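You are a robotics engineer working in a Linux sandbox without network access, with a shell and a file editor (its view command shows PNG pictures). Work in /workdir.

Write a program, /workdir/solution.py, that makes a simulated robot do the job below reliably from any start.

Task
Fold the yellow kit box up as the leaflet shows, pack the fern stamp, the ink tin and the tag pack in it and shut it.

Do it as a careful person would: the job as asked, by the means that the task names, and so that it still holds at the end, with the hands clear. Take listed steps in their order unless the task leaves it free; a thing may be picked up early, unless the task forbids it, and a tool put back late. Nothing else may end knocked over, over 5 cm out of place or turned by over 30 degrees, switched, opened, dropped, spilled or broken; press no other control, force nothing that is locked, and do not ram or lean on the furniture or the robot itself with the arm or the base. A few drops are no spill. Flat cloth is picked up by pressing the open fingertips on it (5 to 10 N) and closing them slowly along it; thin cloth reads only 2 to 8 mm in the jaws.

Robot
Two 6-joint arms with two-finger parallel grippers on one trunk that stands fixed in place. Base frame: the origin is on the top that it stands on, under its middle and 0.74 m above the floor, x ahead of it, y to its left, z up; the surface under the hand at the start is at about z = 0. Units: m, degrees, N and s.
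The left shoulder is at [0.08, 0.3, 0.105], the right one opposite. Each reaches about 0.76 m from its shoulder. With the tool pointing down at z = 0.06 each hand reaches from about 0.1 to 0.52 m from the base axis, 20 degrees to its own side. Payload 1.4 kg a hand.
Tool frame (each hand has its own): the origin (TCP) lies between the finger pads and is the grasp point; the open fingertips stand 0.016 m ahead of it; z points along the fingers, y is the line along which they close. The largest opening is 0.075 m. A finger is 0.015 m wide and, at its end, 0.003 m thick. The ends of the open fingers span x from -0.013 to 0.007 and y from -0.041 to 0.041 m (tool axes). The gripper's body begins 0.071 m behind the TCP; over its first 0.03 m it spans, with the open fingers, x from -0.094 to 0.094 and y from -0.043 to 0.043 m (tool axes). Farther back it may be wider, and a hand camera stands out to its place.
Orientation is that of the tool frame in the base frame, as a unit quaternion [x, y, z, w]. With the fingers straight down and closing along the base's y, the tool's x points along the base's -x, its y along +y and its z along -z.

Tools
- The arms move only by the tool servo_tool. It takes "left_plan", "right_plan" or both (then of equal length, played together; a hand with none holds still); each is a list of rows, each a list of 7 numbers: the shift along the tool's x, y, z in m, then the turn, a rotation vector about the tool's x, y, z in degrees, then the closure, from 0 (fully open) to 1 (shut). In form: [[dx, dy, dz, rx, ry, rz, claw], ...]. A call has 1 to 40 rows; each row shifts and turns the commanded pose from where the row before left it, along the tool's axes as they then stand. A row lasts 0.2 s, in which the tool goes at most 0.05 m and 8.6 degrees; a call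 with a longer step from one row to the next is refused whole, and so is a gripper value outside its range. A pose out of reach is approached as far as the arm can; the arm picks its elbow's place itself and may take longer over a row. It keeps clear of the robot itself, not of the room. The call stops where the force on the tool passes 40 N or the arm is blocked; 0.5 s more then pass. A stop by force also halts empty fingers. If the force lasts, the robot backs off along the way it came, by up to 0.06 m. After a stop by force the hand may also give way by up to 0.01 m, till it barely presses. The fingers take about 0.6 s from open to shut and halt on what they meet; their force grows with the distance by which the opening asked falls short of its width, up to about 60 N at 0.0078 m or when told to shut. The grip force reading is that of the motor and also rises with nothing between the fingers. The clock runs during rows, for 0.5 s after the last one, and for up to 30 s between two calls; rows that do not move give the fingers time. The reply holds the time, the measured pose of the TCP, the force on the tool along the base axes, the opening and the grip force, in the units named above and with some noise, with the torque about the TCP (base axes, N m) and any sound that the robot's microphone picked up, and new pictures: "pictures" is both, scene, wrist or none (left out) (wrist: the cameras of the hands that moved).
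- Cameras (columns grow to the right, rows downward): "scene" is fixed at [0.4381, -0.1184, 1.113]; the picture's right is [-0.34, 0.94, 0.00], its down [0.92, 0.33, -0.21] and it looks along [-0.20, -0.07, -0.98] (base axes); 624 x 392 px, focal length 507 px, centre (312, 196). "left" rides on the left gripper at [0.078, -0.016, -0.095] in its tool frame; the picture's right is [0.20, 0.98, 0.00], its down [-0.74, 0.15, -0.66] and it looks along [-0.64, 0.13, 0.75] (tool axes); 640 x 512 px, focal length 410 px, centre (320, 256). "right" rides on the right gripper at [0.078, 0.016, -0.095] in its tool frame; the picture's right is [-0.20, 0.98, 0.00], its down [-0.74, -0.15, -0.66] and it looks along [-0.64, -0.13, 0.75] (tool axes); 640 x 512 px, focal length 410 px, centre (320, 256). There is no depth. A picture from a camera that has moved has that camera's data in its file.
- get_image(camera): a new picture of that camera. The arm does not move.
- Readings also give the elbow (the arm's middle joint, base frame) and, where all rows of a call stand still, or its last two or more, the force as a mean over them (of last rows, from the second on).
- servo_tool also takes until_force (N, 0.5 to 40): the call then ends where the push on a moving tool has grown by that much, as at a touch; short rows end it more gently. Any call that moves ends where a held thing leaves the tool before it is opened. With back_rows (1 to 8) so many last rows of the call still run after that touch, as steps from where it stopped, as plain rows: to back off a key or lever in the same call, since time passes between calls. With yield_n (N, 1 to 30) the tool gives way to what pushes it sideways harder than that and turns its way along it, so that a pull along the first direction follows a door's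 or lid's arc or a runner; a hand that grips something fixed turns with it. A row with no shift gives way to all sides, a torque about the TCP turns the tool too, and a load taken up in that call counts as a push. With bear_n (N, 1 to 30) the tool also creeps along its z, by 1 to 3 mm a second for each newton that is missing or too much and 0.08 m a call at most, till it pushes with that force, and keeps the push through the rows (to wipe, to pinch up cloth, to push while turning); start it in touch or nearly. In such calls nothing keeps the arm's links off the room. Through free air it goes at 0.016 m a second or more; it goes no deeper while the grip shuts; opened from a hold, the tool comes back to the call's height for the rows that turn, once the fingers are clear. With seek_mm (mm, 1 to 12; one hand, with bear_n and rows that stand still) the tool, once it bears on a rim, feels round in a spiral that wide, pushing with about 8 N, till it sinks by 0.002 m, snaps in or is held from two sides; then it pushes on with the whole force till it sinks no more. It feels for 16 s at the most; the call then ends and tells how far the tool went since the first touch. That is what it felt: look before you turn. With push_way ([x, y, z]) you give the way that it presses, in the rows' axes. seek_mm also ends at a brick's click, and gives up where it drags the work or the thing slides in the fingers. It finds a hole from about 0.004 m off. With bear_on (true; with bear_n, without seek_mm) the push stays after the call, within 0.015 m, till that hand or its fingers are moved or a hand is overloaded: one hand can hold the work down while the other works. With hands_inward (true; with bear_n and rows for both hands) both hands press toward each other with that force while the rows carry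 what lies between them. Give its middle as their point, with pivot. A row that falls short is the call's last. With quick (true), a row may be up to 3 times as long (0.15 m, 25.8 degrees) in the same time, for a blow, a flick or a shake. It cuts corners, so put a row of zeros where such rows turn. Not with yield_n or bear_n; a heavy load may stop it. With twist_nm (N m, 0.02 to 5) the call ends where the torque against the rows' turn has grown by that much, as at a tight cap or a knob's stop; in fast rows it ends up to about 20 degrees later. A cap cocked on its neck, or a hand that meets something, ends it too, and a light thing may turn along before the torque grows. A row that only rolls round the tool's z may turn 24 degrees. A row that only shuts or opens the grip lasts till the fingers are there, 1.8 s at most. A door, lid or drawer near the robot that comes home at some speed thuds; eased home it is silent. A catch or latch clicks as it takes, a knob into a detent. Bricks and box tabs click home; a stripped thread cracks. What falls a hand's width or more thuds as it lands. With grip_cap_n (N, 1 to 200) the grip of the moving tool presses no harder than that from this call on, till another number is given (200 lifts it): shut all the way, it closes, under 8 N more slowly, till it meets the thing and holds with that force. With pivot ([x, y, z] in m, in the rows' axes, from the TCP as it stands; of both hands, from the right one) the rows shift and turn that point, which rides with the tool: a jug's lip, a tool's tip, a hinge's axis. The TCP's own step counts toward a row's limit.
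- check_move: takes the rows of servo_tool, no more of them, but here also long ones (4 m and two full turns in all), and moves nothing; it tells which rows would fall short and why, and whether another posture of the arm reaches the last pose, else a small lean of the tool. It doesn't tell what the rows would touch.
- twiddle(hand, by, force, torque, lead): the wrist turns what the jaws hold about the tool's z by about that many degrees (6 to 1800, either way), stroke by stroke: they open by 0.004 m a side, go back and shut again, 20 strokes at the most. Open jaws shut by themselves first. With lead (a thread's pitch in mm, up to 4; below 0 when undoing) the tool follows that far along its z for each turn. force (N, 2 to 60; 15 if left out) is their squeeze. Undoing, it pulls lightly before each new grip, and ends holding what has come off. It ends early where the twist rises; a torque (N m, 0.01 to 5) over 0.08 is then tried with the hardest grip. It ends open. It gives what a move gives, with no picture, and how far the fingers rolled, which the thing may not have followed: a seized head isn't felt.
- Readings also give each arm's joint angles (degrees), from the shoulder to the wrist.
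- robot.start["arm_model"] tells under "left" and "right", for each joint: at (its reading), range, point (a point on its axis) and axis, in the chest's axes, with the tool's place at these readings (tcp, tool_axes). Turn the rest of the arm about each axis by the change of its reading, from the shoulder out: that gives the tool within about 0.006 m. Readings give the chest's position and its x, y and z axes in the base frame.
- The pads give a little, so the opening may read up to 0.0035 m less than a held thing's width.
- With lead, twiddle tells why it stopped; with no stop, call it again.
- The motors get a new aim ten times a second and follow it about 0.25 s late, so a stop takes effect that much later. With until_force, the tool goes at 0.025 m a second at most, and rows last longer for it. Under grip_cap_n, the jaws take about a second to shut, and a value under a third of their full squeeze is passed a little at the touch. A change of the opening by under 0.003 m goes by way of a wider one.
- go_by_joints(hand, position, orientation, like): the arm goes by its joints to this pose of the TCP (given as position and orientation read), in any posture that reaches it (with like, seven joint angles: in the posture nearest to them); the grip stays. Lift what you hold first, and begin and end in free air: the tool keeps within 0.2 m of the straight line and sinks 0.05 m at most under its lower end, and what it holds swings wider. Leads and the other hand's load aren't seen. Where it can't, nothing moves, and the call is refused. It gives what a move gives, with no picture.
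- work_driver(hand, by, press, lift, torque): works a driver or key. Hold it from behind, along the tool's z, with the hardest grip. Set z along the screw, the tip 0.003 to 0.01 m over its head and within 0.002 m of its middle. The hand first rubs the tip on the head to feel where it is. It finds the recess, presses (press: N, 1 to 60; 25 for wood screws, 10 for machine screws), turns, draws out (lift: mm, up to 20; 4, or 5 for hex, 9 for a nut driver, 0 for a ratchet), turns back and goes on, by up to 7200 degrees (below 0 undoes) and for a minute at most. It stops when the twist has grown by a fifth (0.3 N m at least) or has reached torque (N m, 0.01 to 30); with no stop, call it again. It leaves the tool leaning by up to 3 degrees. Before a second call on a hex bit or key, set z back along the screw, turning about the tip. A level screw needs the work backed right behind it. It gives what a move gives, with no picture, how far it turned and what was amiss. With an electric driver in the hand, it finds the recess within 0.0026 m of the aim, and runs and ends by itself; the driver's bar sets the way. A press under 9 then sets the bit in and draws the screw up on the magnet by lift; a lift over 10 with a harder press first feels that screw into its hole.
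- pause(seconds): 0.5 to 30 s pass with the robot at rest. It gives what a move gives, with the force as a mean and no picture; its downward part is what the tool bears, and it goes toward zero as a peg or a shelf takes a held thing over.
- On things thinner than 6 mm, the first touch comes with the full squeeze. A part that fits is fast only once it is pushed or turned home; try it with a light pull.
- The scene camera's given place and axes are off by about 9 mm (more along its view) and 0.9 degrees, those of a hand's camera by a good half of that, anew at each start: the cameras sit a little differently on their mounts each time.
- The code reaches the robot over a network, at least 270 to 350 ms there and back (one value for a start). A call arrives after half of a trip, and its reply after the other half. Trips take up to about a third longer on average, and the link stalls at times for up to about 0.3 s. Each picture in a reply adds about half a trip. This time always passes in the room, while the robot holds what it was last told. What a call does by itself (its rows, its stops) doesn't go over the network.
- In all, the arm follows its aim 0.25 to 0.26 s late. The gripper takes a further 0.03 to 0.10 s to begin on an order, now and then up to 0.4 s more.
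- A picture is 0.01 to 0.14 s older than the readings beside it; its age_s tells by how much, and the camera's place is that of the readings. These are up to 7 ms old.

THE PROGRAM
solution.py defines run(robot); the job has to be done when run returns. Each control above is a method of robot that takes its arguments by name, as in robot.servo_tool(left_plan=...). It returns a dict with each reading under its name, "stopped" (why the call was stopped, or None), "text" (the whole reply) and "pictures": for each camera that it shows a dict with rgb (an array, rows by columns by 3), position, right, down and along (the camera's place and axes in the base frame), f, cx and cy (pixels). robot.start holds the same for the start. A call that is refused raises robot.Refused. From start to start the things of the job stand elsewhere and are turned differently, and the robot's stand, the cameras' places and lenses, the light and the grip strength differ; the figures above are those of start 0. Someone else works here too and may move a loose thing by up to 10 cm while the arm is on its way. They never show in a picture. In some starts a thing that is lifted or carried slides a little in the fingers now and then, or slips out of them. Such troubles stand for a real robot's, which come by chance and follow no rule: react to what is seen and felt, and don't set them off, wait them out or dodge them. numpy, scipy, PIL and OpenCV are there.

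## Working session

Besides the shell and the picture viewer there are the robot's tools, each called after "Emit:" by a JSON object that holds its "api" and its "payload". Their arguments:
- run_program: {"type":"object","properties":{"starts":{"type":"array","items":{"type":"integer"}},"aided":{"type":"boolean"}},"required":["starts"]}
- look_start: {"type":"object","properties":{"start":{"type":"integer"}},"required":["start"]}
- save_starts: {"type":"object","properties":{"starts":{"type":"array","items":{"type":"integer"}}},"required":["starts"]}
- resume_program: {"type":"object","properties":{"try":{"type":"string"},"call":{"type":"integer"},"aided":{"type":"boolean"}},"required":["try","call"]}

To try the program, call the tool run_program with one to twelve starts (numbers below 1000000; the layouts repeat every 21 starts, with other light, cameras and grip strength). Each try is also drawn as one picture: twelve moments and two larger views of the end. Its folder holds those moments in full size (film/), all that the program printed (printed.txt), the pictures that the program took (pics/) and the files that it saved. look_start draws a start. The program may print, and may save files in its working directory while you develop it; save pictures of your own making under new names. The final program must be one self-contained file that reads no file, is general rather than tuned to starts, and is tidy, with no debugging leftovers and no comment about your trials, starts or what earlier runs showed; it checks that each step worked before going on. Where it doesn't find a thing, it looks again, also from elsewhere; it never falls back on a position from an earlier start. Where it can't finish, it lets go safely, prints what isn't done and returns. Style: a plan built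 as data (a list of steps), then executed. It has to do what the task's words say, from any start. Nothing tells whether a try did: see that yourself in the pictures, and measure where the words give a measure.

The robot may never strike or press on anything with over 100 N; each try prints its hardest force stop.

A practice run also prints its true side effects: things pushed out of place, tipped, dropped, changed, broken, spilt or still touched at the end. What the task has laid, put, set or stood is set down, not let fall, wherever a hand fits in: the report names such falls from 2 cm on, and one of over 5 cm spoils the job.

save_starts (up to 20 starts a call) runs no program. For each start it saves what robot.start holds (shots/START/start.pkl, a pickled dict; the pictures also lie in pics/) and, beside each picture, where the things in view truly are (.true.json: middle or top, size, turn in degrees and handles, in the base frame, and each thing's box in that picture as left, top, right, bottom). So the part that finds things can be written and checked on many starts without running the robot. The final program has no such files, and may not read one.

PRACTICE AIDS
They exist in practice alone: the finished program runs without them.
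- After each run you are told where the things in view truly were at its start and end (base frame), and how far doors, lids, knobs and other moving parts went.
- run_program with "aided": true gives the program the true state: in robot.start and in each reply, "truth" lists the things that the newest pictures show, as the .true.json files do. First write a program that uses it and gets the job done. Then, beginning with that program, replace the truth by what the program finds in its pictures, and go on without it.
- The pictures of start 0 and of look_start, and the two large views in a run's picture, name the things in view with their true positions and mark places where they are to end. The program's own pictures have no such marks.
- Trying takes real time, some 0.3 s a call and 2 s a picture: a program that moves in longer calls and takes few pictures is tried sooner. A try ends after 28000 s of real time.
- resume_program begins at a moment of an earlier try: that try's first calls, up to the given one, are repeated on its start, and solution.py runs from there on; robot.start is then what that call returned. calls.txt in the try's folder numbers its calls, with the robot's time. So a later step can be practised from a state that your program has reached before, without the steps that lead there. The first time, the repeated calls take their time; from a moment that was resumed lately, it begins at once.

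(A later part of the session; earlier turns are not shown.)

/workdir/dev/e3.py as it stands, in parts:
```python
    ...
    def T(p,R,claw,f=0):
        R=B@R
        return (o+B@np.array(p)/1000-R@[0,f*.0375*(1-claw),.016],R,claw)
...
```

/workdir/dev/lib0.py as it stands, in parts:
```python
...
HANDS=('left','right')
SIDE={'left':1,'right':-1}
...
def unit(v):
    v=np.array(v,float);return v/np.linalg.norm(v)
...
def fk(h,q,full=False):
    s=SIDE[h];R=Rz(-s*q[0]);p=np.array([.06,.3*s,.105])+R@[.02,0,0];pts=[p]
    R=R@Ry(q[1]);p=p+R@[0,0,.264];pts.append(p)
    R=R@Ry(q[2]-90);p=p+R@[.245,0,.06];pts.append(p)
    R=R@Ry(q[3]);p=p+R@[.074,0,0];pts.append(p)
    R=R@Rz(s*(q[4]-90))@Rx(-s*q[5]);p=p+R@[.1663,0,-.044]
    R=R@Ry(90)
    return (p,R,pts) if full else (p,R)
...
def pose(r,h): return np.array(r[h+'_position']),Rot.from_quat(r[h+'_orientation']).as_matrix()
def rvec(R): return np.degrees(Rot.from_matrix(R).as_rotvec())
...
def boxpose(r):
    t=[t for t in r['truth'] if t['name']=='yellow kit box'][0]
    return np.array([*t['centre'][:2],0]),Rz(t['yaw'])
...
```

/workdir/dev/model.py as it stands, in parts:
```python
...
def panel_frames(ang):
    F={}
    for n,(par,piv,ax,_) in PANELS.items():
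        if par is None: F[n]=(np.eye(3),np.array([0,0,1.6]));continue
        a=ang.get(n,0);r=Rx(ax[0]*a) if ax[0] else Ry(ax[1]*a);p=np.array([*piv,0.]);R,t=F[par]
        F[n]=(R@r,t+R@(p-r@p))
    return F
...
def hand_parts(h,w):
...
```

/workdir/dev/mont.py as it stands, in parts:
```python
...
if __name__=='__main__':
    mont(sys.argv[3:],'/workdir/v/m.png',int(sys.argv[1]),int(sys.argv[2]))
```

Emit:
{"api": "run_program", "payload": {"starts": [6,10], "aided": true}}

```text
start 6: the program ran to its end; ended at 109 s after 33 calls; force stops 0; side effects: none; picture: runs/009_start6/film.png
truly, at the start (base frame, m): yellow kit box middle [0.281, -0.19, 0.002], turned 10.0 degrees; fern stamp middle [0.337, -0.471, 0.015], turned 87.0 degrees; yellow kit box inside top [0.28, -0.188, 0.003], turned 10.0 degrees; ink tin middle [0.249, -0.465, 0.015], turned 87.0 degrees; tag pack middle [0.161, -0.46, 0.015], turned 87.0 degrees; folded teal t-shirt middle [0.075, -0.675, 0.031], turned 91.0 degrees; orange t-shirt middle [0.325, -0.644, 0.032], its own corners (two of the hem, then the upper outer ends) [[0.293, -0.622, 0.001], [0.293, -0.642, 0.003], [0.341, -0.734, 0.001], [0.261, -0.582, 0.006]], the middle of its top edge [0.436, -0.61, 0.004], 21% lying open; folded teal t-shirt middle [0.065, -0.679, 0.01], turned 89.0 degrees; yellow t-shirt middle [0.3, 0.184, 0.032], its own corners (two of the hem, then the upper outer ends) [[0.332, 0.162, 0.001], [0.332, 0.182, 0.003], [0.284, 0.274, 0.001], [0.364, 0.122, 0.006]], the middle of its top edge [0.189, 0.15, 0.004], 21% lying open; goods board middle [0.249, -0.465, 0.003], turned 87.0 degrees; baren knob middle [0.205, -0.83, 0.017], turned -90.0 degrees; yellow kit box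 lid flap middle [0.23, 0.093, 0.003], turned to 0.0 degrees (shut 90.0, open 0.0); yellow kit box right lid wing middle [0.344, 0.024, 0.002], turned to -0.0 degrees (shut 90.0, open 0.0); baren cover middle [0.175, -0.935, 0.011], turned 90.0 degrees; yellow kit box inner wall middle [0.308, -0.342, 0.002], turned to 0.0 degrees (shut 90.0, open 0.0); yellow kit box left front ear middle [0.19, -0.31, 0.002], turned to -0.0 degrees (shut 90.0, open 0.0)
truly, at the end (base frame, m): yellow kit box middle [0.281, -0.19, 0.002], turned 10.0 degrees; fern stamp middle [0.337, -0.471, 0.015], turned 87.0 degrees; yellow kit box inside top [0.28, -0.188, 0.003], turned 10.0 degrees; ink tin middle [0.249, -0.465, 0.015], turned 87.0 degrees; tag pack middle [0.161, -0.46, 0.015], turned 87.0 degrees; goods board middle [0.249, -0.465, 0.003], turned 87.0 degrees; orange t-shirt middle [0.325, -0.644, 0.032], its own corners (two of the hem, then the upper outer ends) [[0.293, -0.622, 0.001], [0.293, -0.642, 0.003], [0.341, -0.734, 0.001], [0.261, -0.582, 0.006]], the middle of its top edge [0.436, -0.61, 0.004], 21% lying open; yellow t-shirt middle [0.3, 0.184, 0.032], its own corners (two of the hem, then the upper outer ends) [[0.332, 0.162, 0.001], [0.332, 0.182, 0.003], [0.284, 0.274, 0.001], [0.364, 0.122, 0.006]], the middle of its top edge [0.189, 0.15, 0.004], 21% lying open; folded teal t-shirt middle [0.075, -0.675, 0.031], turned 91.0 degrees; yellow kit box inner wall middle [0.308, -0.342, 0.002], turned to 0.0 degrees (shut 90.0, open 0.0); yellow kit box wall top middle [0.303, -0.316, 0.002], turned to 0.0 degrees (shut 90.0, open 0.0); yellow kit box left front ear middle [0.19, -0.31, 0.002], turned to -0.0 degrees (shut 90.0, open 0.0); yellow kit box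 front wall middle [0.299, -0.289, 0.002], turned to -0.0 degrees (shut 90.0, open 0.0); yellow kit box lid flap middle [0.23, 0.093, 0.003], turned to 0.0 degrees (shut 90.0, open 0.0); baren knob middle [0.205, -0.83, 0.017], turned -90.0 degrees; yellow kit box right lid wing middle [0.344, 0.024, 0.002], turned to -0.0 degrees (shut 90.0, open 0.0)
truly, parts that move: yellow kit box lid flap turns from 90 (shut) to 0 (open) degrees: 0 at the start, 0 to 0 on the way, 0 at the end; yellow kit box right lid wing turns from 90 (shut) to 0 (open) degrees: -0 at the start, -0 to -0 on the way, -0 at the end; yellow kit box inner wall turns from 90 (shut) to 0 (open) degrees: 0 at the start, 0 to 0 on the way, 0 at the end; yellow kit box left front ear turns from 90 (shut) to 0 (open) degrees: -0 at the start, -0 to -0 on the way, -0 at the end; yellow kit box wall top turns from 90 (shut) to 0 (open) degrees: 0 at the start, 0 to 0 on the way, 0 at the end; yellow kit box front wall turns from 90 (shut) to 0 (open) degrees: -0 at the start, -0 to -0 on the way, -0 at the end; yellow kit box right front ear turns from 90 (shut) to 0 (open) degrees: -0 at the start, -0 to -0 on the way, -0 at the end; yellow kit box left side turns from 90 (shut) to 0 (open) degrees: 0 at the start, 0 to 0 on the way, 0 at the end

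start 10: the program ran to its end; ended at 112 s after 33 calls; force stops 0; side effects: none; picture: runs/009_start10/film.png
truly, at the start (base frame, m): yellow kit box middle [0.278, -0.139, 0.002], turned -22.0 degrees; fern stamp middle [0.402, -0.389, 0.015], turned 90.0 degrees; yellow kit box inside top [0.279, -0.138, 0.003], turned -22.0 degrees; ink tin middle [0.314, -0.389, 0.015], turned 90.0 degrees; tag pack middle [0.226, -0.389, 0.015], turned 90.0 degrees; yellow t-shirt middle [0.3, 0.284, 0.032], its own corners (two of the hem, then the upper outer ends) [[0.332, 0.262, 0.001], [0.332, 0.282, 0.003], [0.284, 0.374, 0.001], [0.364, 0.222, 0.006]], the middle of its top edge [0.189, 0.25, 0.004], 21% lying open; yellow kit box right front ear middle [0.342, -0.276, 0.002], turned to -0.0 degrees (shut 90.0, open 0.0); yellow kit box right side middle [0.381, -0.181, 0.002], turned to 0.0 degrees (shut 90.0, open 0.0); goods board middle [0.314, -0.389, 0.003], turned 90.0 degrees; yellow kit box lid flap middle [0.387, 0.126, 0.002], turned to 0.0 degrees (shut 90.0, open 0.0); yellow kit box front wall middle [0.24, -0.233, 0.002], turned to -0.0 degrees (shut 90.0, open 0.0); yellow kit box wall top middle [0.23, -0.258, 0.002], turned to -0.0 degrees (shut 90.0, open 0.0); yellow kit box inner wall middle [0.22, -0.283, 0.002], turned to 0.0 degrees (shut 90.0, open 0.0); yellow kit box right back ear middle [0.419, -0.088, 0.002], turned to 0.0 degrees (shut 90.0, open 0.0); orange t-shirt middle [0.325, -0.544, 0.032], its own corners (two of the hem, then the upper outer ends) [[0.293, -0.522, 0.001], [0.293, -0.542, 0.003], [0.341, -0.634, 0.001], [0.261, -0.482, 0.006]], the middle of its top edge [0.436, -0.51, 0.004], 21%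 lying open; yellow kit box left lid wing middle [0.261, 0.083, 0.002], turned to 0.0 degrees (shut 90.0, open 0.0)
truly, at the end (base frame, m): yellow kit box middle [0.278, -0.139, 0.002], turned -22.0 degrees; fern stamp middle [0.402, -0.389, 0.015], turned 90.0 degrees; yellow kit box inside top [0.279, -0.138, 0.003], turned -22.0 degrees; ink tin middle [0.314, -0.389, 0.015], turned 90.0 degrees; tag pack middle [0.226, -0.389, 0.015], turned 90.0 degrees; orange t-shirt middle [0.325, -0.544, 0.032], its own corners (two of the hem, then the upper outer ends) [[0.293, -0.522, 0.001], [0.293, -0.542, 0.003], [0.341, -0.634, 0.001], [0.261, -0.482, 0.006]], the middle of its top edge [0.436, -0.51, 0.004], 21% lying open; yellow t-shirt middle [0.3, 0.284, 0.032], its own corners (two of the hem, then the upper outer ends) [[0.332, 0.262, 0.001], [0.332, 0.282, 0.003], [0.284, 0.374, 0.001], [0.364, 0.222, 0.006]], the middle of its top edge [0.189, 0.25, 0.004], 21% lying open; folded teal t-shirt middle [0.075, -0.575, 0.031], turned 91.0 degrees; goods board middle [0.314, -0.389, 0.003], turned 90.0 degrees; folded teal t-shirt middle [0.065, -0.579, 0.01], turned 89.0 degrees; baren knob middle [0.205, -0.73, 0.017], turned -90.0 degrees; yellow kit box lid flap middle [0.387, 0.126, 0.002], turned to 0.0 degrees (shut 90.0, open 0.0); yellow kit box left lid wing middle [0.261, 0.083, 0.002], turned to 0.0 degrees (shut 90.0, open 0.0); yellow kit box inner wall middle [0.22, -0.283, 0.002], turned to 0.0 degrees (shut 90.0, open 0.0); yellow kit box lid middle [0.353, 0.042, 0.002], turned to 0.0 degrees (shut 90.0, open 0.0); yellow kit box right front ear middle [0.342, -0.276, 0.002], turned to -0.0 degrees (shut 90.0, open 0.0)
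truly, parts that move: yellow kit box right front ear turns from 90 (shut) to 0 (open) degrees: -0 at the start, -0 to -0 on the way, -0 at the end; yellow kit box right side turns from 90 (shut) to 0 (open) degrees: 0 at the start, 0 to 0 on the way, 0 at the end; yellow kit box lid flap turns from 90 (shut) to 0 (open) degrees: 0 at the start, 0 to 0 on the way, 0 at the end; yellow kit box front wall turns from 90 (shut) to 0 (open) degrees: -0 at the start, -0 to -0 on the way, -0 at the end; yellow kit box wall top turns from 90 (shut) to 0 (open) degrees: -0 at the start, -0 to -0 on the way, -0 at the end; yellow kit box inner wall turns from 90 (shut) to 0 (open) degrees: 0 at the start, 0 to 0 on the way, 0 at the end; yellow kit box right back ear turns from 90 (shut) to 0 (open) degrees: 0 at the start, 0 to 0 on the way, 0 at the end; yellow kit box left lid wing turns from 90 (shut) to 0 (open) degrees: 0 at the start, 0 to 0 on the way, 0 at the end
```

```bash
cd /workdir/dev; cat > vision.py <<'EOF'
def orth(M):
    u,_,v=np.linalg.svd(M);return u@v
MOUNT={h:(orth(np.array([[.203*s,.979,0],[-.738,.153*s,-.657],[-.644,.133*s,.754]])),np.array([78,-16*s,-95.])) for h,s in SIDE.items()}
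def project(pic,C,t,P):
    q=(P-t)@C.T
    return q[...,:2]/np.maximum(q[...,2:],1)*pic['f']+[pic['cx']-.5,pic['cy']-.5]
def sample(img,uv):
    uv=uv.astype('f4');return cv2.remap(img,uv[...,0],uv[...,1],cv2.INTER_LINEAR,borderMode=cv2.BORDER_REPLICATE)
def features(pic):
    if 'feat' not in pic:
        f=cv2.GaussianBlur(pic['rgb'].astype('f4'),(0,0),.7);r,g,b=f[...,0],f[...,1],f[...,2]
        sat=(np.minimum(r,g*1.2)-b)/(r+6)
        pic['feat']=(np.clip((sat-.42)/.2,0,1),(r+g)/2+4)
    return pic['feat']
def tips(pic,h):
    yel,lum=features(pic);C,t=MOUNT[h];out=[]
    P=np.array([[6.5,-38.4,16],[6.5,38.4,16]])
    f=yel*lum;bg=cv2.morphologyEx(f,cv2.MORPH_CLOSE,np.ones((1,41),'u1'))
    dark=((f<.5*bg)|(yel<.3)).astype('u1')
    dark=cv2.morphologyEx(dark,cv2.MORPH_OPEN,cv2.getStructuringElement(cv2.MORPH_ELLIPSE,(5,5)))
    for u,v in project(pic,C,t,P).astype(int):
        w=dark[v-45:v+50,u-70:u+70];n,lab,st,_=cv2.connectedComponentsWithStats(w)
        k=max(range(1,n),key=lambda k:(lab[-1]==k).sum());ys,xs=np.nonzero(lab==k)
        out.append([xs[ys<=ys.min()+2].mean()+u-70,ys.min()+v-45])
    out=np.array(out)
    from scipy.optimize import least_squares
    d=least_squares(lambda d:(project(pic,C@Rot.from_rotvec(np.radians(d[3:])).as_matrix(),t+d[:3],P)-out).ravel().tolist()+list(d[3:]/.4*.7),np.zeros(6))
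    return C@Rot.from_rotvec(np.radians(d.x[3:])).as_matrix(),t+d.x[:3]
def _samples(step=3.):
    S={}
    def inside(poly,p): return cv2.pointPolygonTest(np.array(poly,'f4'),(float(p[0]),float(p[1])),False)>0
    for n,(_,_,_,poly) in PANELS.items():
        rings=[poly]+([[(a,-73),(a,-67.5),(b,-67.5),(b,-73)] for a,b in((29,66),(-66,-29))] if n=='base' else [])
        rows=[]
        for ring in rings:
            for a,b in zip(ring,ring[1:]+ring[:1]):
                a,b=np.array(a,float),np.array(b,float);L=np.linalg.norm(b-a);d=(b-a)/L;o=np.array([d[1],-d[0]])
                if L<5:continue
                k=max(1,int((L-2)/step))
                for u in (np.arange(k)+.5)/k:
                    p=a+d*(1+(L-2)*u)
                    rows.append([*p,0,*d,0,*o,0,any(inside(v[3],p+.5*o) for m,v in PANELS.items() if m!=n),*(a+b)/2])
        S[n]=np.array(rows)
    return S
SAMPLES=_samples()
def _planes():
    H={}
    for n,v in PANELS.items():
        h=cv2.convexHull(np.array(v[3],'f4'))[:,0].astype(float);d=np.roll(h,-1,0)-h
        o=np.c_[d[:,1],-d[:,0]];o/=np.linalg.norm(o,axis=1)[:,None];H[n]=(o,(o*h).sum(1))
    return H
PLANES=_planes()
NAMES=list(PANELS)
def cast(F,t,P,own=None,grow=0):
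    "share of the way from t to P at which the ray first meets card"
    best=np.full(len(P),np.inf)
    for i,n in enumerate(NAMES):
        R,o=F[n];a=(t-o)@R;d=(P-t)@R;nrm,off=PLANES[n]
        for z in(-CARD/2,CARD/2):
            u=(z-a[2])/np.where(np.abs(d[:,2])<1e-9,1e-9,d[:,2]);q=a[:2]+u[:,None]*d[:,:2]
            hit=(u>0)&((q@nrm.T-off).max(1)<grow)
            if own is not None:hit&=own!=i
            best=np.where(hit,np.minimum(best,u),best)
    return best
def hand_mask(pic,parts,C,t,grow=5):
    m=np.zeros(pic['rgb'].shape[:2],'u1')
    for P in parts:
        P=P[(P-t)@C[2]>8]
        if len(P)>2: cv2.fillConvexPoly(m,cv2.convexHull(np.clip(project(pic,C,t,P),-4000,4000).astype('i4')),1)
    return cv2.dilate(m,np.ones((2*grow+1,)*2,'u1'))
def visible_edges(pic,C,t,ang,mask,skip=()):
    F=panel_frames(ang);loc=[];W=[];own=[];D=[];O=[];S=[]
    for i,n in enumerate(NAMES):
        if n in skip:continue
        R,o=F[n];s=SAMPLES[n];p=s[:,:3]+[0,0,np.sign((t-o)@R[:,2])*CARD/2]
        loc.append(p);W.append(p@R.T+o);own.append(np.full(len(p),i));D.append(s[:,3:6]@R.T);O.append(s[:,6:9]@R.T);S.append(s[:,9:])
    loc,W,own,D,O,S=map(np.concatenate,(loc,W,own,D,O,S))
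    uv=project(pic,C,t,W);H,Wd=mask.shape
    ok=((W-t)@C[2]>25)&(uv[:,0]>3)&(uv[:,0]<Wd-4)&(uv[:,1]>3)&(uv[:,1]<H-4)
    ok[ok]=mask[uv[ok,1].astype(int),uv[ok,0].astype(int)]==0
    loc,W,own,D,O,S,uv=(a[ok] for a in(loc,W,own,D,O,S,uv))
    dist=np.linalg.norm(W-t,axis=1)
    tg=project(pic,C,t,W+D)-uv;ln=np.linalg.norm(tg,axis=1);nr=np.c_[tg[:,1],-tg[:,0]]/ln[:,None]
    out=((project(pic,C,t,W+O)-uv)*nr).sum(1);nr*=np.sign(out)[:,None]
    beyond=W+(nr@C[:2])*(4+2*dist/pic['f'])[:,None]
    backed=np.isfinite(cast(F,t,beyond,own))
    cut=(O*(t-W)).sum(1)/dist*CARD*pic['f']/dist
    ok=(cast(F,t,W,own,.5)>1-2.5/dist)&(np.abs(out)*dist/pic['f']>.12)&~(backed&(S[:,0]>0))
    kind=np.where(~backed,0,np.where(cut>1.2,1,2))
    return {k:v[ok] for k,v in dict(loc=loc,own=own,uv=uv,nr=nr,kind=kind,wt=np.minimum(1,ln/1.5),mid=S[:,1:],scale=np.abs(out)).items()}
def responses(pic,E,reach):
    yel,lum=features(pic);k=np.arange(-reach-4,reach+5)
    uv=E['uv'][:,None]+E['nr'][:,None]*k[None,:,None];tg=np.c_[-E['nr'][:,1],E['nr'][:,0]][:,None]*1.5
    y,l=(sum(sample(a,uv+j*tg) for j in(-1,0,1))/3 for a in(yel,lum))
    f=y*l;inn=y[:,1:-7]
    drop=(f[:,3:-5]-f[:,5:-3])/l[:,1:-7]
    shade=np.abs(l[:,3:-5]-l[:,5:-3])/(l[:,3:-5]+l[:,5:-3])*2
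    r=np.where(E['kind'][:,None]==2,np.clip(shade*5-.15,0,.7)*y[:,7:-1],np.clip(drop*2.2-.12,0,2))*inn
    raw=np.where(E['kind'][:,None]==2,shade,drop)
    peak=np.zeros_like(r,bool);peak[:,1:-1]=(raw[:,1:-1]>=raw[:,:-2])&(raw[:,1:-1]>raw[:,2:])
    sub=np.zeros_like(r);den=raw[:,:-2]-2*raw[:,1:-1]+raw[:,2:]
    sub[:,1:-1]=np.clip(.5*(raw[:,:-2]-raw[:,2:])/np.minimum(den,-1e-6),-.5,.5)
    return np.minimum(r,1)*peak,k[4:-4]+sub
def fit_box(pic,C0,t0,pivot,ang0,mask,spos=8,srot=3,free={},skip=()):
    keys=list(free);sig=np.r_[np.ones(3)*spos,np.ones(3)*srot,[free[k] for k in keys]];x=np.zeros(len(sig))
    def state(x):
        v=x*sig;R=Rot.from_rotvec(np.radians(v[3:6])).as_matrix()
        return C0@R.T,pivot+R@(t0-pivot)+v[:3],{**ang0,**{k:ang0.get(k,0)+a for k,a in zip(keys,v[6:])}}
    def pixels(x,E):
        C,t,ang=state(x);F=panel_frames(ang);R=np.array([F[n][0] for n in NAMES])[E['own']];o=np.array([F[n][1] for n in NAMES])[E['own']]
        return project(pic,C,t,np.einsum('nij,nj->ni',R,E['loc'])+o)
    def linear(x,reach):
        E=visible_edges(pic,*state(x),mask,skip)
        if len(E['uv'])<12:return None
        J=np.array([((pixels(x+d*.01,E)-E['uv'])*E['nr']).sum(1)/.01 for d in np.eye(len(x))]).T
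        r,pos=responses(pic,E,reach);top=np.argsort(-r,1)[:,:4]
        return E,J,np.take_along_axis(r,top,1),np.take_along_axis(pos,top,1)
    def settle(x,d,lin,widths):
        E,J,r,pos=lin
        for s in widths:
            e=pos-(J@d)[:,None];w=r*np.exp(-.5*(e/s)**2);tot=w.sum(1);m=(w*pos).sum(1)/(tot+1e-9)
            k=E['wt']*tot/(tot+.15)/(s*s*4);A=(J.T*k)@J+np.eye(len(x))
            d=np.linalg.solve(A,J.T@(k*m)-x)
        hit=np.minimum(1,w.max(1)*1.5)
        return (E['wt']*hit).sum()-1.5*((x+d)**2).sum(),x+d,A,hit
    lin=linear(x,70)
    if lin is None:return None
    rng=np.random.default_rng(0)
    tries=[settle(x,rng.normal(size=len(x))*.9*(i>2),lin,(30,20,14,10,7,5,4,3)[i%3:]) for i in range(36)]
    tries.sort(key=lambda a:-a[0]);seeds=[]
    for _,y,_,_ in tries:
        if len(seeds)<3 and all(np.abs(lin[1]@(y-z)).mean()>2.5 for z in seeds):seeds.append(y)
    best=None
    for y in seeds:
        for reach,widths in((24,(8,6,4,3)),(10,(3,2,2)),(6,(1.5,1.2,1.2))):
            l=linear(y,reach)
            if l is None:break
            sc,y,A,hit=settle(y,0*y,l,widths)
        else:
            sc-=.3*(l[0]['wt']*(l[0]['kind']<2)).sum()
            if best is None or sc>best[0]:best=(sc,y,A,hit,l)
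    if best is None:return None
    sc,x,A,hit,l=best;C,t,ang=state(x);E=l[0];sd=np.sqrt(np.diag(np.linalg.inv(A)))*sig;w=E['wt']*(E['kind']<2)
    return dict(C=C,t=t,ang=ang,x=x*sig,sd=sd,share=(w*hit).sum()/max(w.sum(),1),E=E,hit=hit,lin=l,score=sc)
EOF
cat > dbg.py <<'EOF'
def draw(pic,C,t,ang,fit=None,label=''):
    im=pic['rgb'][:,:,::-1].astype('f4');im=np.clip(im*235/np.percentile(im,99),0,255).astype('u1').copy()
    E=visible_edges(pic,C,t,ang,np.zeros(im.shape[:2],'u1')) if fit is None else fit['E']
    for i,(u,v) in enumerate(E['uv']):
        col=(255,0,0) if fit is None else ((0,160,0) if fit['hit'][i]>.4 else (0,0,255) if E['kind'][i]<2 else (255,0,255))
        cv2.circle(im,(int(u*8+.5),int(v*8+.5)),10,col,-1,cv2.LINE_AA,3)
    cv2.putText(im,label,(5,20),0,.6,(255,255,0),2)
    return im
def sheet(ims,cols=4,w=480,out='/workdir/v/m.png'):
    ims=[cv2.resize(i,(w,int(w*i.shape[0]/i.shape[1])),interpolation=cv2.INTER_AREA) for i in ims];H=max(i.shape[0] for i in ims)
    ims=[cv2.copyMakeBorder(i,0,H-i.shape[0],0,0,0) for i in ims]
    while len(ims)%cols:ims.append(ims[0]*0)
    cv2.imwrite(out,np.vstack([np.hstack(ims[i:i+cols]) for i in range(0,len(ims),cols)]))
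EOF
cat > cal.py <<'EOF'
from lib0 import *
import collections
for f in('model','vision','dbg'):exec(open(f+'.py').read())
np.set_printoptions(precision=1)
ims=[];res=collections.defaultdict(list);data={}
for run in('009_start6','009_start10'):
  L=pickle.load(open(f'../runs/{run}/log.pkl','rb'));mount={}
  for e in L:
    r=e['r']
    for h,pic in r['pictures'].items():
        if h not in mount:mount[h]=tips(pic,h);print(h,'mount',mount[h][1]-MOUNT[h][1],rvec(mount[h][0].T@MOUNT[h][0]))
        o,B=boxpose(r);q=np.array(r[h+'_joint angles'])[[0,1,3,4,5,6]];p,R=pose(r,h);R=fk(h,q)[1];p=B.T@(p-o)*1000;R=B.T@R
        Cm,tm=mount[h];mask=hand_mask(pic,hand_parts(h,75)[:15],Cm,tm)
        t0=time.time();f=fit_box(pic,Cm@R.T,p+R@tm,p,{},mask)
        print(e['n'],h[0],B@f['x'][:3],B@f['x'][3:],'tool',R.T@f['x'][:3],R.T@f['x'][3:],f['sd'].max().round(1),round(f['share'],2),round(time.time()-t0,2))
        data.setdefault((run,h),[]).append((q,B@f['x'][:3],B@f['x'][3:],f['share'],f['sd']))
        ims.append(draw(pic,f['C'],f['t'],{},f,str(e['n'])))
        if f['share']>.6:
            E=visible_edges(pic,f['C'],f['t'],{},mask);rr,pos=responses(pic,E,6);k=rr.argmax(1)
            for i in range(len(k)):
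                if rr[i,k[i]]>.4 and E['scale'][i]>1.3:res[(NAMES[E['own'][i]][-2:],abs(E['mid'][i][0]).round(),E['mid'][i][1].round())].append(pos[i,k[i]]/E['scale'][i])
print([(k[0],float(k[1]),float(k[2]),len(v),round(float(np.median(v)),1)) for k,v in sorted(res.items())])
pickle.dump(data,open('cal.pkl','wb'));sheet(ims[::7],4)
EOF
python3 cal.py
```

```text
right mount [ 1.   5.4 -6.8] [ 5.4 -0.  -8.8]
2 r [-1.5 -9.2 -4.2] [ 0.9  7.4 -5.8] tool [10.2  0.6  0.1] [-4.6  0.5  8.3] 1.0 0.95 0.07
3 r [-5.2  6.3  0.5] [ 0.8 -1.4 -9.2] tool [ 7.1 -2.4  3.1] [-5.8 -0.7  7.2] 1.2 0.92 0.04
4 r [-11.1  -4.5  -2.4] [ 4.6  2.2 -7.9] tool [11.9 -2.6  1.4] [-4.8 -1.3  8. ] 1.3 0.95 0.04
5 r [-12.7  -1.3  -2. ] [ 7.2 -2.8 -6.3] tool [11.7 -5.3 -0.5] [-6.4 -0.7  7.5] 1.5 0.97 0.03
6 r [-3.5  6.5  0.7] [ 0.9 -4.1 -8.7] tool [7.4 0.6 0.4] [-5.3 -0.   8.1] 1.0 0.92 0.03
7 r [ 8.3 -8.9  1.7] [-0.8  2.  -9.6] tool [10.7 -5.4  2.5] [-5.6 -0.   8.1] 1.5 0.93 0.03
8 r [-2.6  7.6  1. ] [-0.3 -0.6 -8.9] tool [7.3 1.9 2.9] [-4.4 -1.1  7.7] 1.3 0.86 0.04
9 r [-7.9  3.3 -5.3] [ 4.9 -5.1 -6.5] tool [ 9.  -2.8  3.4] [-5.6 -1.   7.8] 0.9 0.86 0.1
10 r [-8.6 -1.1 -0.9] [ 3.9 -2.5 -8.1] tool [ 8.1 -2.4  2.2] [-5.3 -1.1  7.6] 1.0 0.85 0.07
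11 r [ 7.6 -9.3 -0.7] [-3.2  5.8 -7.6] tool [11.2 -4.3 -0.4] [-5.6  1.6  8.3] 1.6 0.88 0.04
12 r [ 3.2 -7.   1.7] [-2.   0.9 -9.4] tool [ 7.3 -3.   0.9] [-4.8  0.4  8.4] 1.4 0.94 0.04
13 r [-7.7 -3.7 -2.5] [ 3.2  5.  -6.8] tool [ 8.6 -1.5  1.6] [-4.5 -0.3  7.8] 0.6 0.84 0.08
14 r [-4.6 -7.2  0.9] [ 2.1 -0.3 -9.3] tool [ 8.  -1.8  2.3] [-4.6 -1.2  8.3] 0.6 0.86 0.05
15 r [-2.5 -7.1  3.2] [ 4.4  0.4 -8.7] tool [ 7.9 -2.  -0. ] [-5.2 -0.1  8.2] 0.9 0.89 0.04
left mount [-5.5  0.6  7.8] [-6.7 -0.  10.5]
18 l [-1.5 17.6 -6.2] [-1.2  7.6  5.5] tool [17.6  6.1 -0.5] [ 4.6  2.8 -7.8] 1.1 0.94 0.09
19 l [-6.1 14.9 -3.3] [0.4 7.7 6.4] tool [13.2  9.5 -2.2] [ 4.3  1.6 -8.9] 0.7 0.81 0.1
20 l [15.8 14.2 -4.2] [7.1 7.6 5.8] tool [21.4  2.  -1.9] [ 8.1  2.6 -8.3] 1.2 0.69 0.1
21 l [12.8 15.6 -5.3] [2.1 6.8 6.5] tool [20.3 -1.   4.7] [ 6.5  2.8 -6.5] 1.1 0.92 0.07
22 l [-3.5 -6.1  4.3] [1.5 1.5 9.7] tool [ 8.  -1.9 -0.4] [ 2.5 -1.7 -9.4] 3.9 0.89 0.06
23 l [-7.7  5.1 -0.2] [1.6 0.9 2.8] tool [-7.1 -5.8 -0.5] [ 1.4 -0.1 -3.1] 3.0 0.17 0.07
24 l [14.8 18.5 -6.5] [4.3 8.4 5.4] tool [24.1  5.1  0.2] [ 7.   3.1 -7.7] 1.0 0.95 0.09
25 l [-14.4  -1.9  -9.9] [-6.4 -2.4  5.7] tool [14.3  9.8  2.9] [ 5.2 -1.3 -7.1] 3.0 0.91 0.03
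26 l [-9.1  5.  -8.4] [-4.9 -0.6  7.6] tool [ 5.1 11.5  4.4] [ 5.  -1.4 -7.5] 0.6 0.78 0.09
27 l [ 8.8 18.1  2.3] [2.7 4.7 8.4] tool [20.1  2.2 -1.3] [ 5.5  3.1 -7.8] 1.7 0.76 0.08
28 l [10.  -3.1 -4.1] [ 0.8 -3.1  1.7] tool [ 7.1 -0.4  8.8] [ 1.9  3.1 -0.2] 4.7 0.14 0.08
29 l [-12.5   2.4  -5.4] [-6.4 -2.   6.2] tool [ 6.6 12.1  0.2] [ 6.1  0.2 -6.8] 3.0 0.87 0.04
30 l [-14.2   1.6  -5.7] [-3.8 -0.1  8.2] tool [11.8  9.   3.9] [ 4.2 -1.3 -7.9] 1.2 0.8 0.04
31 l [-12.7   5.4 -12.6] [-7.4 -1.4  4.3] tool [14.3 11.5  3.7] [ 5.1 -1.2 -7. ] 2.6 0.92 0.04
right mount [-13.4  -6.5  10.7] [ 3.9  0.  -6.7]
2 r [ 0.6 -8.2 -5.5] [ 0.1  3.5 -3.2] tool [ 7.9 -5.1  3. ] [-1.4  2.3  3.9] 1.6 0.97 0.04
3 r [-1.6  9.1 -4.9] [-4.5 -0.2 -4.6] tool [ 4.5 -1.9  9.3] [-3.8 -2.9  4.3] 0.7 0.89 0.06
4 r [-9.6  1.1 -6.4] [ 0.7 -0.4 -4.4] tool [ 9.6 -3.9  5.3] [-0.7 -1.4  4.2] 1.2 0.89 0.04
5 r [ 7.  -6.7  3.5] [ 1.  -0.6 -4.1] tool [  1.6 -10.2   0.9] [-0.7  0.6  4.1] 0.8 0.77 0.05
6 r [ 6.  -8.  -0.1] [-0.3 -0.  -4. ] tool [ 3.7 -9.   2.1] [-0.   1.   3.9] 1.4 0.92 0.04
7 r [-10.8   2.2  -2.9] [ 1.4 -4.5 -1.5] tool [ 9.  -6.9  0.8] [-4.  -1.9  2.3] 1.3 0.88 0.03
8 r [-4.6  5.4 -6.6] [-2.3 -2.3 -5.6] tool [ 1.8 -5.2  8. ] [-4.6 -2.7  3.6] 1.2 0.81 0.04
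9 r [ 0.1 -3.4 -3.5] [ 2.3 -5.1 -1. ] tool [ 0.6 -2.2  4.3] [-2.8 -3.4  3.5] 0.9 0.83 0.04
10 r [-3.8  2.   2. ] [ 1.8 -2.7 -0.8] tool [ 4.4 -1.1 -1.3] [-3.2 -0.9  0.4] 4.4 0.81 0.03
11 r [ 7.8 -9.6 -1. ] [-2.5  2.4 -3.6] tool [ 7.6 -9.8  0.5] [-1.3  3.2  3.7] 1.5 0.83 0.03
12 r [-0.1 -6.3  0.5] [-0.4 -1.4 -3.9] tool [ 1.6 -6.1  0.5] [-0.7 -1.   4. ] 1.8 0.94 0.03
13 r [ 4.1 -9.5 -2.3] [-1.7  3.7 -4. ] tool [10.1 -3.   1.1] [-2.6  3.4  3.7] 1.4 0.96 0.06
14 r [-4.4 -1.7 -4.6] [ 0.1 -1.8 -4. ] tool [ 3.1 -3.6  4.6] [-1.1 -2.   3.7] 1.6 0.84 0.04
15 r [-1.2 -7.7 -6.3] [-0.2  1.6 -4.1] tool [ 4.6 -7.8  4.4] [-0.3  0.5  4.4] 0.5 0.89 0.07
left mount [-17.6   9.2  30.4] [-8.3 -0.  12.4]
18 l [-1.9 -1.5 -2.8] [ 4.9 -0.3 -0.9] tool [-0.5 -1.9  3.1] [0.6 4.8 1.1] 5.7 0.11 0.09
19 l [-8.2 -1.9 -4.6] [0.1 2.7 1.6] tool [5.5 1.6 7.7] [ 0.   2.2 -2.2] 4.3 0.17 0.06
20 l [ 0.5 21.4 -8.9] [5.1 3.1 4.3] tool [ 14.1 -18.2  -2.6] [ 4.2  2.4 -5.7] 2.8 0.19 0.09
21 l [-33.3  10.9  13.6] [-10.9   3.4   8.4] tool [ 28.5   3.5 -24.2] [  8.5  -0.8 -11.2] 4.1 0.81 0.07
22 l [-21.1  16.2  14.3] [-7.9  2.8 11. ] tool [ 22.6   8.3 -18.2] [  8.5  -2.2 -10.6] 1.9 0.47 0.09
23 l [-1.8 -1.1  1. ] [ 0.2 -5.3  7.9] tool [ 1.7  1.6 -0.4] [ 6.1 -0.2 -7.3] 4.3 0.36 0.04
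24 l [-2.8  3.   1.2] [-4.8 -3.2 -0.4] tool [-0.4 -3.6 -2.3] [-5.8 -0.4  0.2] 3.4 0.1 0.1
25 l [-18.6  16.2   0.7] [-3.1  4.7 11.7] tool [ 16.8 -17.1  -5.7] [  4.1  -0.2 -12.3] 2.8 0.5 0.09
26 l [-2.4  1.6 -4.6] [-9.2  5.4  3.3] tool [ 3.2 -0.8  4.3] [ 9.9 -2.6 -4.4] 6.0 0.41 0.08
27 l [-9.6 21.   6.4] [-11.2   1.2   8.6] tool [  4.4  17.6 -15.7] [10.9 -0.1 -8.9] 3.6 0.7 0.07
28 l [ 7.6 -5.4  3.4] [-3.8 -1.3  6.7] tool [7.  7.  0.3] [-0.2  0.6 -7.8] 7.7 0.18 0.06
29 l [-0.1  5.5  4.5] [-2.4 -5.6 10.6] tool [-0.5  4.6 -5.4] [ 7.8 -4.9 -8. ] 4.5 0.42 0.06
30 l [-18.4   5.    8.4] [-7.3  1.8 11.3] tool [19.7 -0.  -7. ] [  8.5  -2.7 -10.3] 5.5 0.6 0.04
31 l [-27.4  24.6   7.3] [-11.4   6.9   4.6] tool [ 26.4  10.4 -24.7] [  9.7   0.9 -10.2] 3.2 0.82 0.05
[('BE', 90.0, 100.0, 173, -0.1), ('BE', 106.0, 128.0, 179, 0.6), ('BE', 128.0, 119.0, 85, -0.4), ('BE', 133.0, 92.0, 192, -0.2), ('BW', 0.0, 125.0, 21, 0.7), ('BW', 87.0, 100.0, 108, 0.3), ('FE', 90.0, -103.0, 211, -0.0), ('FE', 106.0, -132.0, 125, 0.8), ('FE', 128.0, -122.0, 25, 0.2), ('FE', 133.0, -93.0, 111, -0.5), ('FW', 0.0, -125.0, 9, 0.6), ('FW', 87.0, -101.0, 188, 1.4), ('IW', 0.0, -178.0, 156, -0.5), ('IW', 48.0, -180.0, 111, 0.5), ('IW', 72.0, -178.0, 38, -0.6), ('IW', 82.0, -155.0, 145, 0.2), ('L', 0.0, 268.0, 5, -0.3), ('L', 82.0, 196.0, 37, 1.2), ('LF', 0.0, 307.0, 41, -0.0), ('LF', 72.0, 287.0, 14, -1.1), ('LS', 111.0, -73.0, 10, 0.8), ('LS', 111.0, 73.0, 8, 0.5), ('LS', 135.0, 0.0, 533, -0.1), ('LW', 87.0, 133.0, 56, 0.6), ('LW', 98.0, 140.0, 52, 0.7), ('LW', 109.0, 153.0, 56, 0.5), ('LW', 118.0, 168.0, 52, 0.3), ('LW', 122.0, 211.0, 112, 0.2), ('RS', 111.0, -73.0, 8, 0.9), ('RS', 111.0, 73.0, 11, 0.7), ('RS', 135.0, 0.0, 169, -0.0), ('WT', 84.0, -128.0, 8, 0.1), ('se', 29.0, -70.0, 28, 0.6), ('se', 48.0, -73.0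, 312, 0.5), ('se', 48.0, -68.0, 317, 0.3), ('se', 66.0, -70.0, 24, 0.3), ('se', 87.0, -0.0, 24, 0.8)]
```

View /workdir/v/m.png

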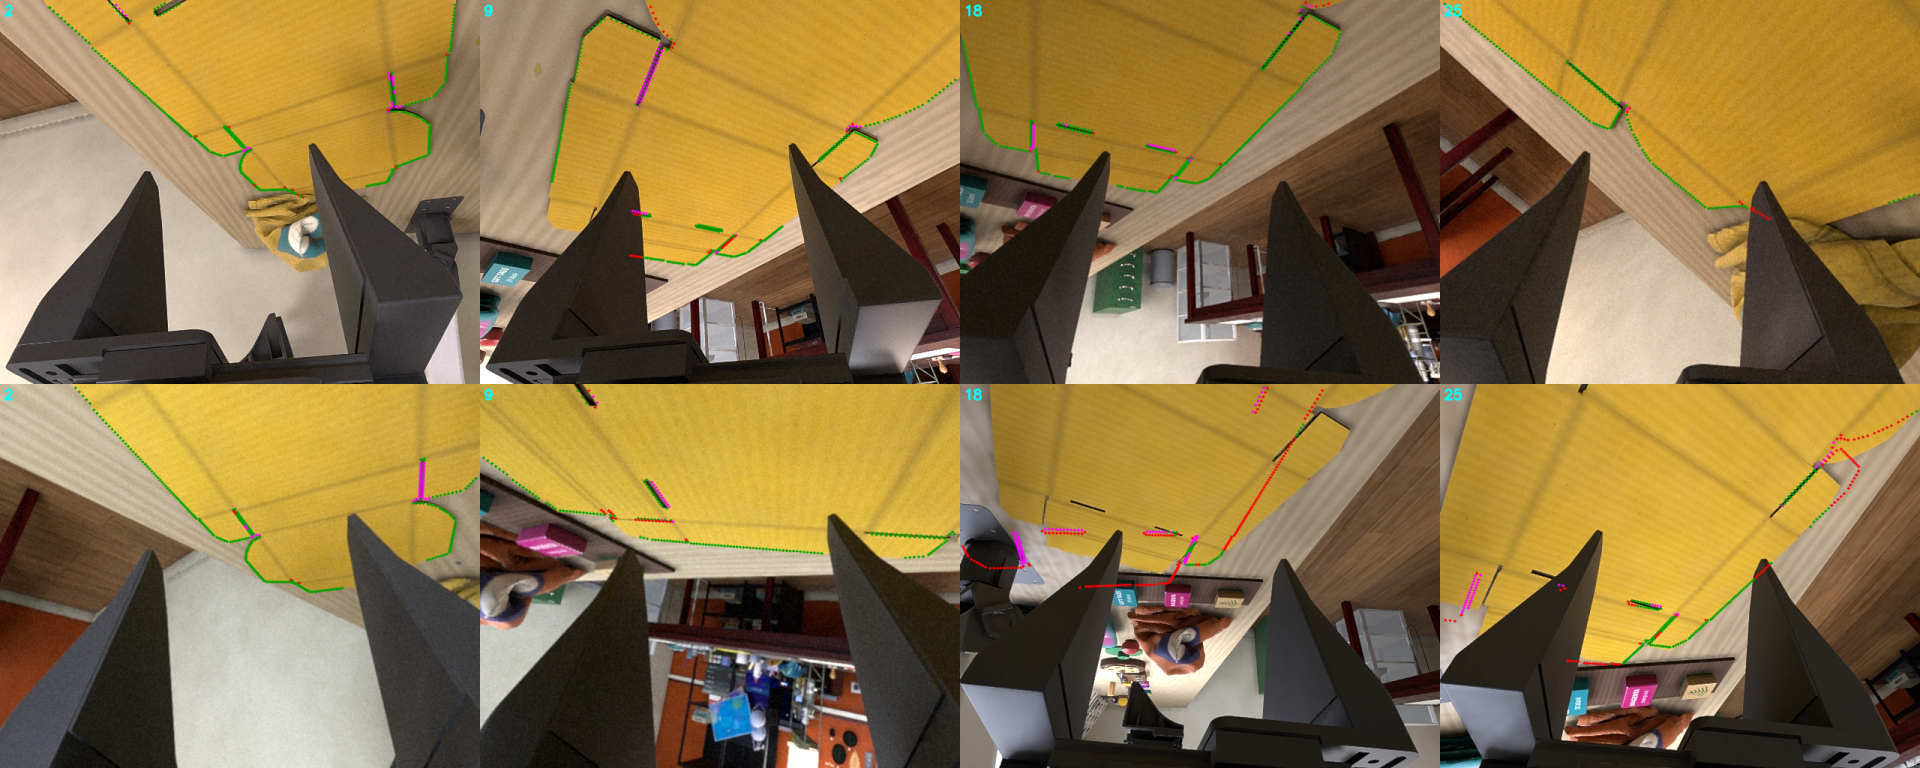

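```bash
cd /workdir/dev; python3 - <<'EOF'
s=open('vision.py').read()
a=s.index('def tips(');b=s.index('def _samples')
s=s[:a]+s[b:]
a=s.index('def responses')
s=s[:a]+'''def profiles(img,E,reach):
    k=np.arange(-reach-4,reach+5)
    uv=E['uv'][:,None]+E['nr'][:,None]*k[None,:,None];tg=np.c_[-E['nr'][:,1],E['nr'][:,0]][:,None]*1.5
    return sum(sample(img,uv+j*tg) for j in(-1,0,1))/3
def peaks(raw,r):
    peak=np.zeros_like(r,bool);peak[:,1:-1]=(raw[:,1:-1]>=raw[:,:-2])&(raw[:,1:-1]>raw[:,2:])
    sub=np.zeros_like(r);den=raw[:,:-2]-2*raw[:,1:-1]+raw[:,2:]
    sub[:,1:-1]=np.clip(.5*(raw[:,:-2]-raw[:,2:])/np.minimum(den,-1e-6),-.5,.5)
    r=r*peak;top=np.argsort(-r,1)[:,:4]
    return np.minimum(1,np.take_along_axis(r,top,1)),np.take_along_axis(np.arange(r.shape[1])-r.shape[1]//2+sub,top,1)
def responses(pic,E,reach):
    y,l=(profiles(a,E,reach) for a in features(pic))
    f=y*l;inn=y[:,1:-7]
    drop=(f[:,3:-5]-f[:,5:-3])/l[:,1:-7]
    shade=np.abs(l[:,3:-5]-l[:,5:-3])/(l[:,3:-5]+l[:,5:-3])*2
    r=np.where(E['kind'][:,None]==2,np.clip(shade*5-.15,0,.7)*y[:,7:-1],np.clip(drop*2.2-.12,0,2))*inn
    return peaks(np.where(E['kind'][:,None]==2,shade,drop),r)
def align(n,edges,pixels,respond,reach=70):
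    def linear(x,reach):
        E=edges(x)
        if len(E['uv'])<12:return None
        J=np.array([((pixels(x+d*.01,E)-E['uv'])*E['nr']).sum(1)/.01 for d in np.eye(n)]).T
        return E,J,*respond(E,reach)
    def settle(x,d,lin,widths):
        E,J,r,pos=lin
        for s in widths:
            e=pos-(J@d)[:,None];w=r*np.exp(-.5*(e/s)**2);tot=w.sum(1);m=(w*pos).sum(1)/(tot+1e-9)
            k=E['wt']*tot/(tot+.15)/(s*s*2);A=(J.T*k)@J+np.eye(n)
            d=np.linalg.solve(A,J.T@(k*m)-x)
        hit=np.minimum(1,w.max(1)*1.5)
        return (E['wt']*hit).sum()-1.5*((x+d)**2).sum(),x+d,A,hit
    x=np.zeros(n);lin=linear(x,reach)
    if lin is None:return None
    rng=np.random.default_rng(0);widths=np.geomspace(reach*.43,3,8)
    tries=[settle(x,rng.normal(size=n)*.9*(i>2),lin,widths[i%3:]) for i in range(48)]
    tries.sort(key=lambda a:-a[0]);seeds=[]
    for _,y,_,_ in tries:
        if len(seeds)<4 and all(np.abs(lin[1]@(y-z)).mean()>2.5 for z in seeds):seeds.append(y)
    best=None
    for y in seeds+[x]:
        for r,widths in((24,(8,6,4,3)),(10,(3,2,2)),(6,(1.5,1.2,1.2))):
            l=linear(y,min(r,reach))
            if l is None:break
            sc,y,A,hit=settle(y,0*y,l,widths)
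        else:
            w=l[0]['wt']*(l[0]['kind']<2);sc-=.3*w.sum()
            if best is None or sc>best['score']:best=dict(score=sc,x=y,cov=np.linalg.inv(A),hit=hit,E=l[0],J=l[1],share=(w*hit).sum()/max(w.sum(),1))
    return best
def turn(v): return Rot.from_rotvec(np.radians(v)).as_matrix()
def fit_box(pic,C0,t0,pivot,ang0,mask,spos=8,srot=3,free={},skip=()):
    keys=list(free);sig=np.r_[np.ones(3)*spos,np.ones(3)*srot,[free[k] for k in keys]]
    def state(x):
        v=x*sig;R=turn(v[3:6])
        return C0@R.T,pivot+R@(t0-pivot)+v[:3],{**ang0,**{k:ang0.get(k,0)+a for k,a in zip(keys,v[6:])}}
    def pixels(x,E):
        C,t,ang=state(x);F=panel_frames(ang);R=np.array([F[n][0] for n in NAMES])[E['own']];o=np.array([F[n][1] for n in NAMES])[E['own']]
        return project(pic,C,t,np.einsum('nij,nj->ni',R,E['loc'])+o)
    f=align(len(sig),lambda x:visible_edges(pic,*state(x),mask,skip),pixels,lambda E,r:responses(pic,E,r))
    if f:f['C'],f['t'],f['ang']=state(f['x']);f['x']=f['x']*sig;f['sd']=np.sqrt(np.diag(f['cov']))*sig
    return f
OUTLINE=np.array([(7,19,-38),(7,6.5,-8),(6.5,1.7,16),(6.5,0,16),(-5,0,16),(-25,0,-4),(-46,1.5,-24)],float)
def fit_mount(pic,h,w,outline=None):
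    O=OUTLINE if outline is None else outline
    C0,t0=MOUNT[h];sig=np.array([3,3,3,.35,.35,.35]);P=[];D=[];S=[];K=[]
    for s in(1,-1):
        for k,(a,b) in enumerate(zip(O,O[1:])):
            n=max(3,int(np.linalg.norm(b-a)))
            for u in(np.arange(n)+.5)/n:P.append((a+(b-a)*u+[0,w/2,0])*[1,s,1]);D.append(unit(b-a)*[1,s,1]);S.append(s);K.append(k+u)
    P,D,S=map(np.array,(P,D,S))
    state=lambda x:(C0@turn(x[3:]*sig[3:]).T,t0+x[:3]*sig[:3])
    pixels=lambda x,E=None:project(pic,*state(x),P)
    def edges(x):
        uv=pixels(x);tg=project(pic,*state(x),P+D*.1)-uv;tg/=np.linalg.norm(tg,axis=1)[:,None]
        return dict(uv=uv,nr=np.c_[-tg[:,1],tg[:,0]]*S[:,None],wt=np.ones(len(P)),kind=np.zeros(len(P)),K=np.array(K),S=S)
    def respond(E,reach):
        l=profiles(np.log(features(pic)[1]+6),E,reach);d=l[:,5:-3]-l[:,3:-5]
        return peaks(np.abs(d),np.clip(np.maximum(d,-.5*d)*4-.15,0,2))
    f=align(6,edges,pixels,respond,60);f['mount']=state(f['x']);f['x']=f['x']*sig;f['sd']=np.sqrt(np.diag(f['cov']))*sig;f['resp']=respond(edges(f['x']/sig),8);f['E']=edges(f['x']/sig)
    return f
'''
open('vision.py','w').write(s)
EOF
cat > t.py <<'EOF'
from lib0 import *
from scipy.optimize import least_squares
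from scipy.sparse import lil_matrix
for f in('model','vision','dbg'):exec(open(f+'.py').read())
np.set_printoptions(precision=2)
pics=[(h,pickle.load(open(f'../shots/{k}/start.pkl','rb'))['pictures'][h]) for k in range(40) for h in HANDS]
O=OUTLINE.copy()
def mk(p):
    return np.array([(p[0]+.5,p[1],-38),(p[0]+.5,p[2],p[3]),(p[0],p[4],16),(p[0],p[9],16),(p[5],p[9],16),(-25,p[6],-4),(-46,p[7],-24)],float)
p=np.array([6.5,19,6.5,-8,1.7,-5,0,1.5,0,0]);p0=p.copy()
for it in range(5):
    F=[fit_mount(pic,h,75,mk(p)) for h,pic in pics]
    sh=np.array([f['share'] for f in F]);good=[i for i in range(len(F)) if sh[i]>np.percentile(sh,20)]
    print(np.percentile(sh,[0,10,50,90]),np.mean([F[i]['x'] for i in good],0),np.std([F[i]['x'] for i in good],0))
    obs=[]
    for i in good:
        f=F[i];r,pos=f['resp'];k=r.argmax(1);ar=np.arange(len(k));ok=r[ar,k]>.5;E=f['E']
        obs.append((pics[i],E['K'][ok],E['S'][ok],(E['uv']+E['nr']*pos[ar,k][:,None])[ok],E['nr'][ok]))
    def res1(p,x,o):
        (h,pic),K,S,uv,nr=o;O=mk(p);k=K.astype(int);P=O[k]+(O[k+1]-O[k])*(K-k)[:,None];P[:,1]=(P[:,1]+37.5)*S
        e=((project(pic,MOUNT[h][0]@turn(x[3:]).T,MOUNT[h][1]+x[:3],P)-uv)*nr).sum(1)
        return np.r_[e/np.sqrt(1+(e/2)**2)**.5*.5,x/[3,3,3,.35,.35,.35]]
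    xs=[F[i]['x'] for i in good]
    for _ in range(4):
        A=np.diag(1/np.array([3,3,3,5,1,3,2,2,1,.3])**2);b=-A@(p-p0);keep=[]
        for x,o in zip(xs,obs):
            r=res1(p,x,o);Jp=np.array([(res1(p+d*.01,x,o)-r)/.01 for d in np.eye(10)]).T;Jx=np.array([(res1(p,x+d*.01,o)-r)/.01 for d in np.eye(6)]).T
            Pi=np.linalg.pinv(Jx);Q=Jp-Jx@Pi@Jp;A+=Q.T@Q;b-=Q.T@r;keep.append((Pi,Jp,r))
        d=np.linalg.solve(A,b);p=p+d;xs=[x-Pi@(r+Jp@d) for x,(Pi,Jp,r) in zip(xs,keep)]
    print(p)
print(mk(p).round(1).tolist(),F[0]['sd'])
EOF
python3 t.py
```

```text
[0.35 0.62 0.72 0.78] [ 1.21 -0.04  4.29 -0.04 -0.55 -0.23] [4.   2.96 4.82 0.29 0.2  0.42]
[  2.18  19.03   7.85 -11.53   3.19  -9.24   0.52   2.4    0.     0.46]
[0.7  0.81 0.96 1.  ] [-2.23  0.22 -0.47 -0.02 -0.06  0.02] [4.33 3.13 5.03 0.27 0.23 0.23]
[  2.57  19.17   7.96 -11.43   3.35  -8.77   0.55   2.59   0.     0.54]
[0.71 0.81 0.96 1.  ] [-1.7   0.22 -0.57 -0.02 -0.04  0.02] [4.34 3.12 5.04 0.27 0.23 0.24]
[  2.51  19.18   7.98 -11.45   3.38  -8.85   0.56   2.59   0.     0.56]
[0.71 0.81 0.96 1.  ] [-1.73  0.21 -0.63 -0.02 -0.04  0.02] [4.34 3.13 5.04 0.27 0.23 0.23]
[  2.52  19.18   7.98 -11.45   3.38  -8.85   0.56   2.59   0.     0.56]
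[0.71 0.81 0.96 1.  ] [-1.72  0.21 -0.63 -0.02 -0.04  0.02] [4.34 3.13 5.04 0.27 0.23 0.23]
[  2.52  19.18   7.98 -11.45   3.38  -8.85   0.56   2.59   0.     0.56]
[[3.0, 19.2, -38.0], [3.0, 8.0, -11.4], [2.5, 3.4, 16.0], [2.5, 0.6, 16.0], [-8.9, 0.6, 16.0], [-25.0, 0.6, -4.0], [-46.0, 2.6, -24.0]] [0.32 0.59 0.31 0.15 0.18 0.21]
```

```bash
cd /workdir/dev; sed -i 's/np.array(\[3,3,3,.35,.35,.35\])/np.array([4.5,3.5,5,.35,.35,.35])/' vision.py
python3 - <<'EOF'
s=open('t.py').read()
s=s.replace("(p[0]+.5,p[1],-38),(p[0]+.5,p[2],p[3]),(p[0],p[4],16),(p[0],p[9],16),(p[5],p[9],16),(-25,p[6],-4),(-46,p[7],-24)","(p[10],p[1],-38),(p[11],p[2],p[3]),(p[0]+.3,p[4],14.7),(p[0],p[4]-.7,16),(p[0],.1,16),(p[5],.1,16),(p[8],p[6],-4),(p[9],p[7],-24)")
s=s.replace("[6.5,19,6.5,-8,1.7,-5,0,1.5,0,0]","[5.5,19,7.5,-11,3,-6,.1,2,-24,-45,7,7]").replace("[3,3,3,5,1,3,2,2,1,.3]","[3,3,3,5,1,3,.3,2,3,3,3,3]").replace('np.eye(10)','np.eye(12)').replace("x/[3,3,3,","x/[4.5,3.5,5,")
open('t.py','w').write(s)
EOF
python3 t.py | tail -3
```

```text
[0.71 0.81 0.96 1.  ] [ 0.38  0.26  0.76 -0.03  0.01 -0.  ] [4.26 3.23 4.87 0.26 0.23 0.21]
[  5.75  18.48   7.47 -10.94   2.86  -5.44   0.19   1.56 -22.12 -40.27   6.39   6.03]
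[[6.4, 18.5, -38.0], [6.0, 7.5, -10.9], [6.1, 2.9, 14.7], [5.8, 2.2, 16.0], [5.8, 0.1, 16.0], [-5.4, 0.1, 16.0], [-22.1, 0.2, -4.0], [-40.3, 1.6, -24.0]] [0.31 0.58 0.3  0.15 0.17 0.21]
```

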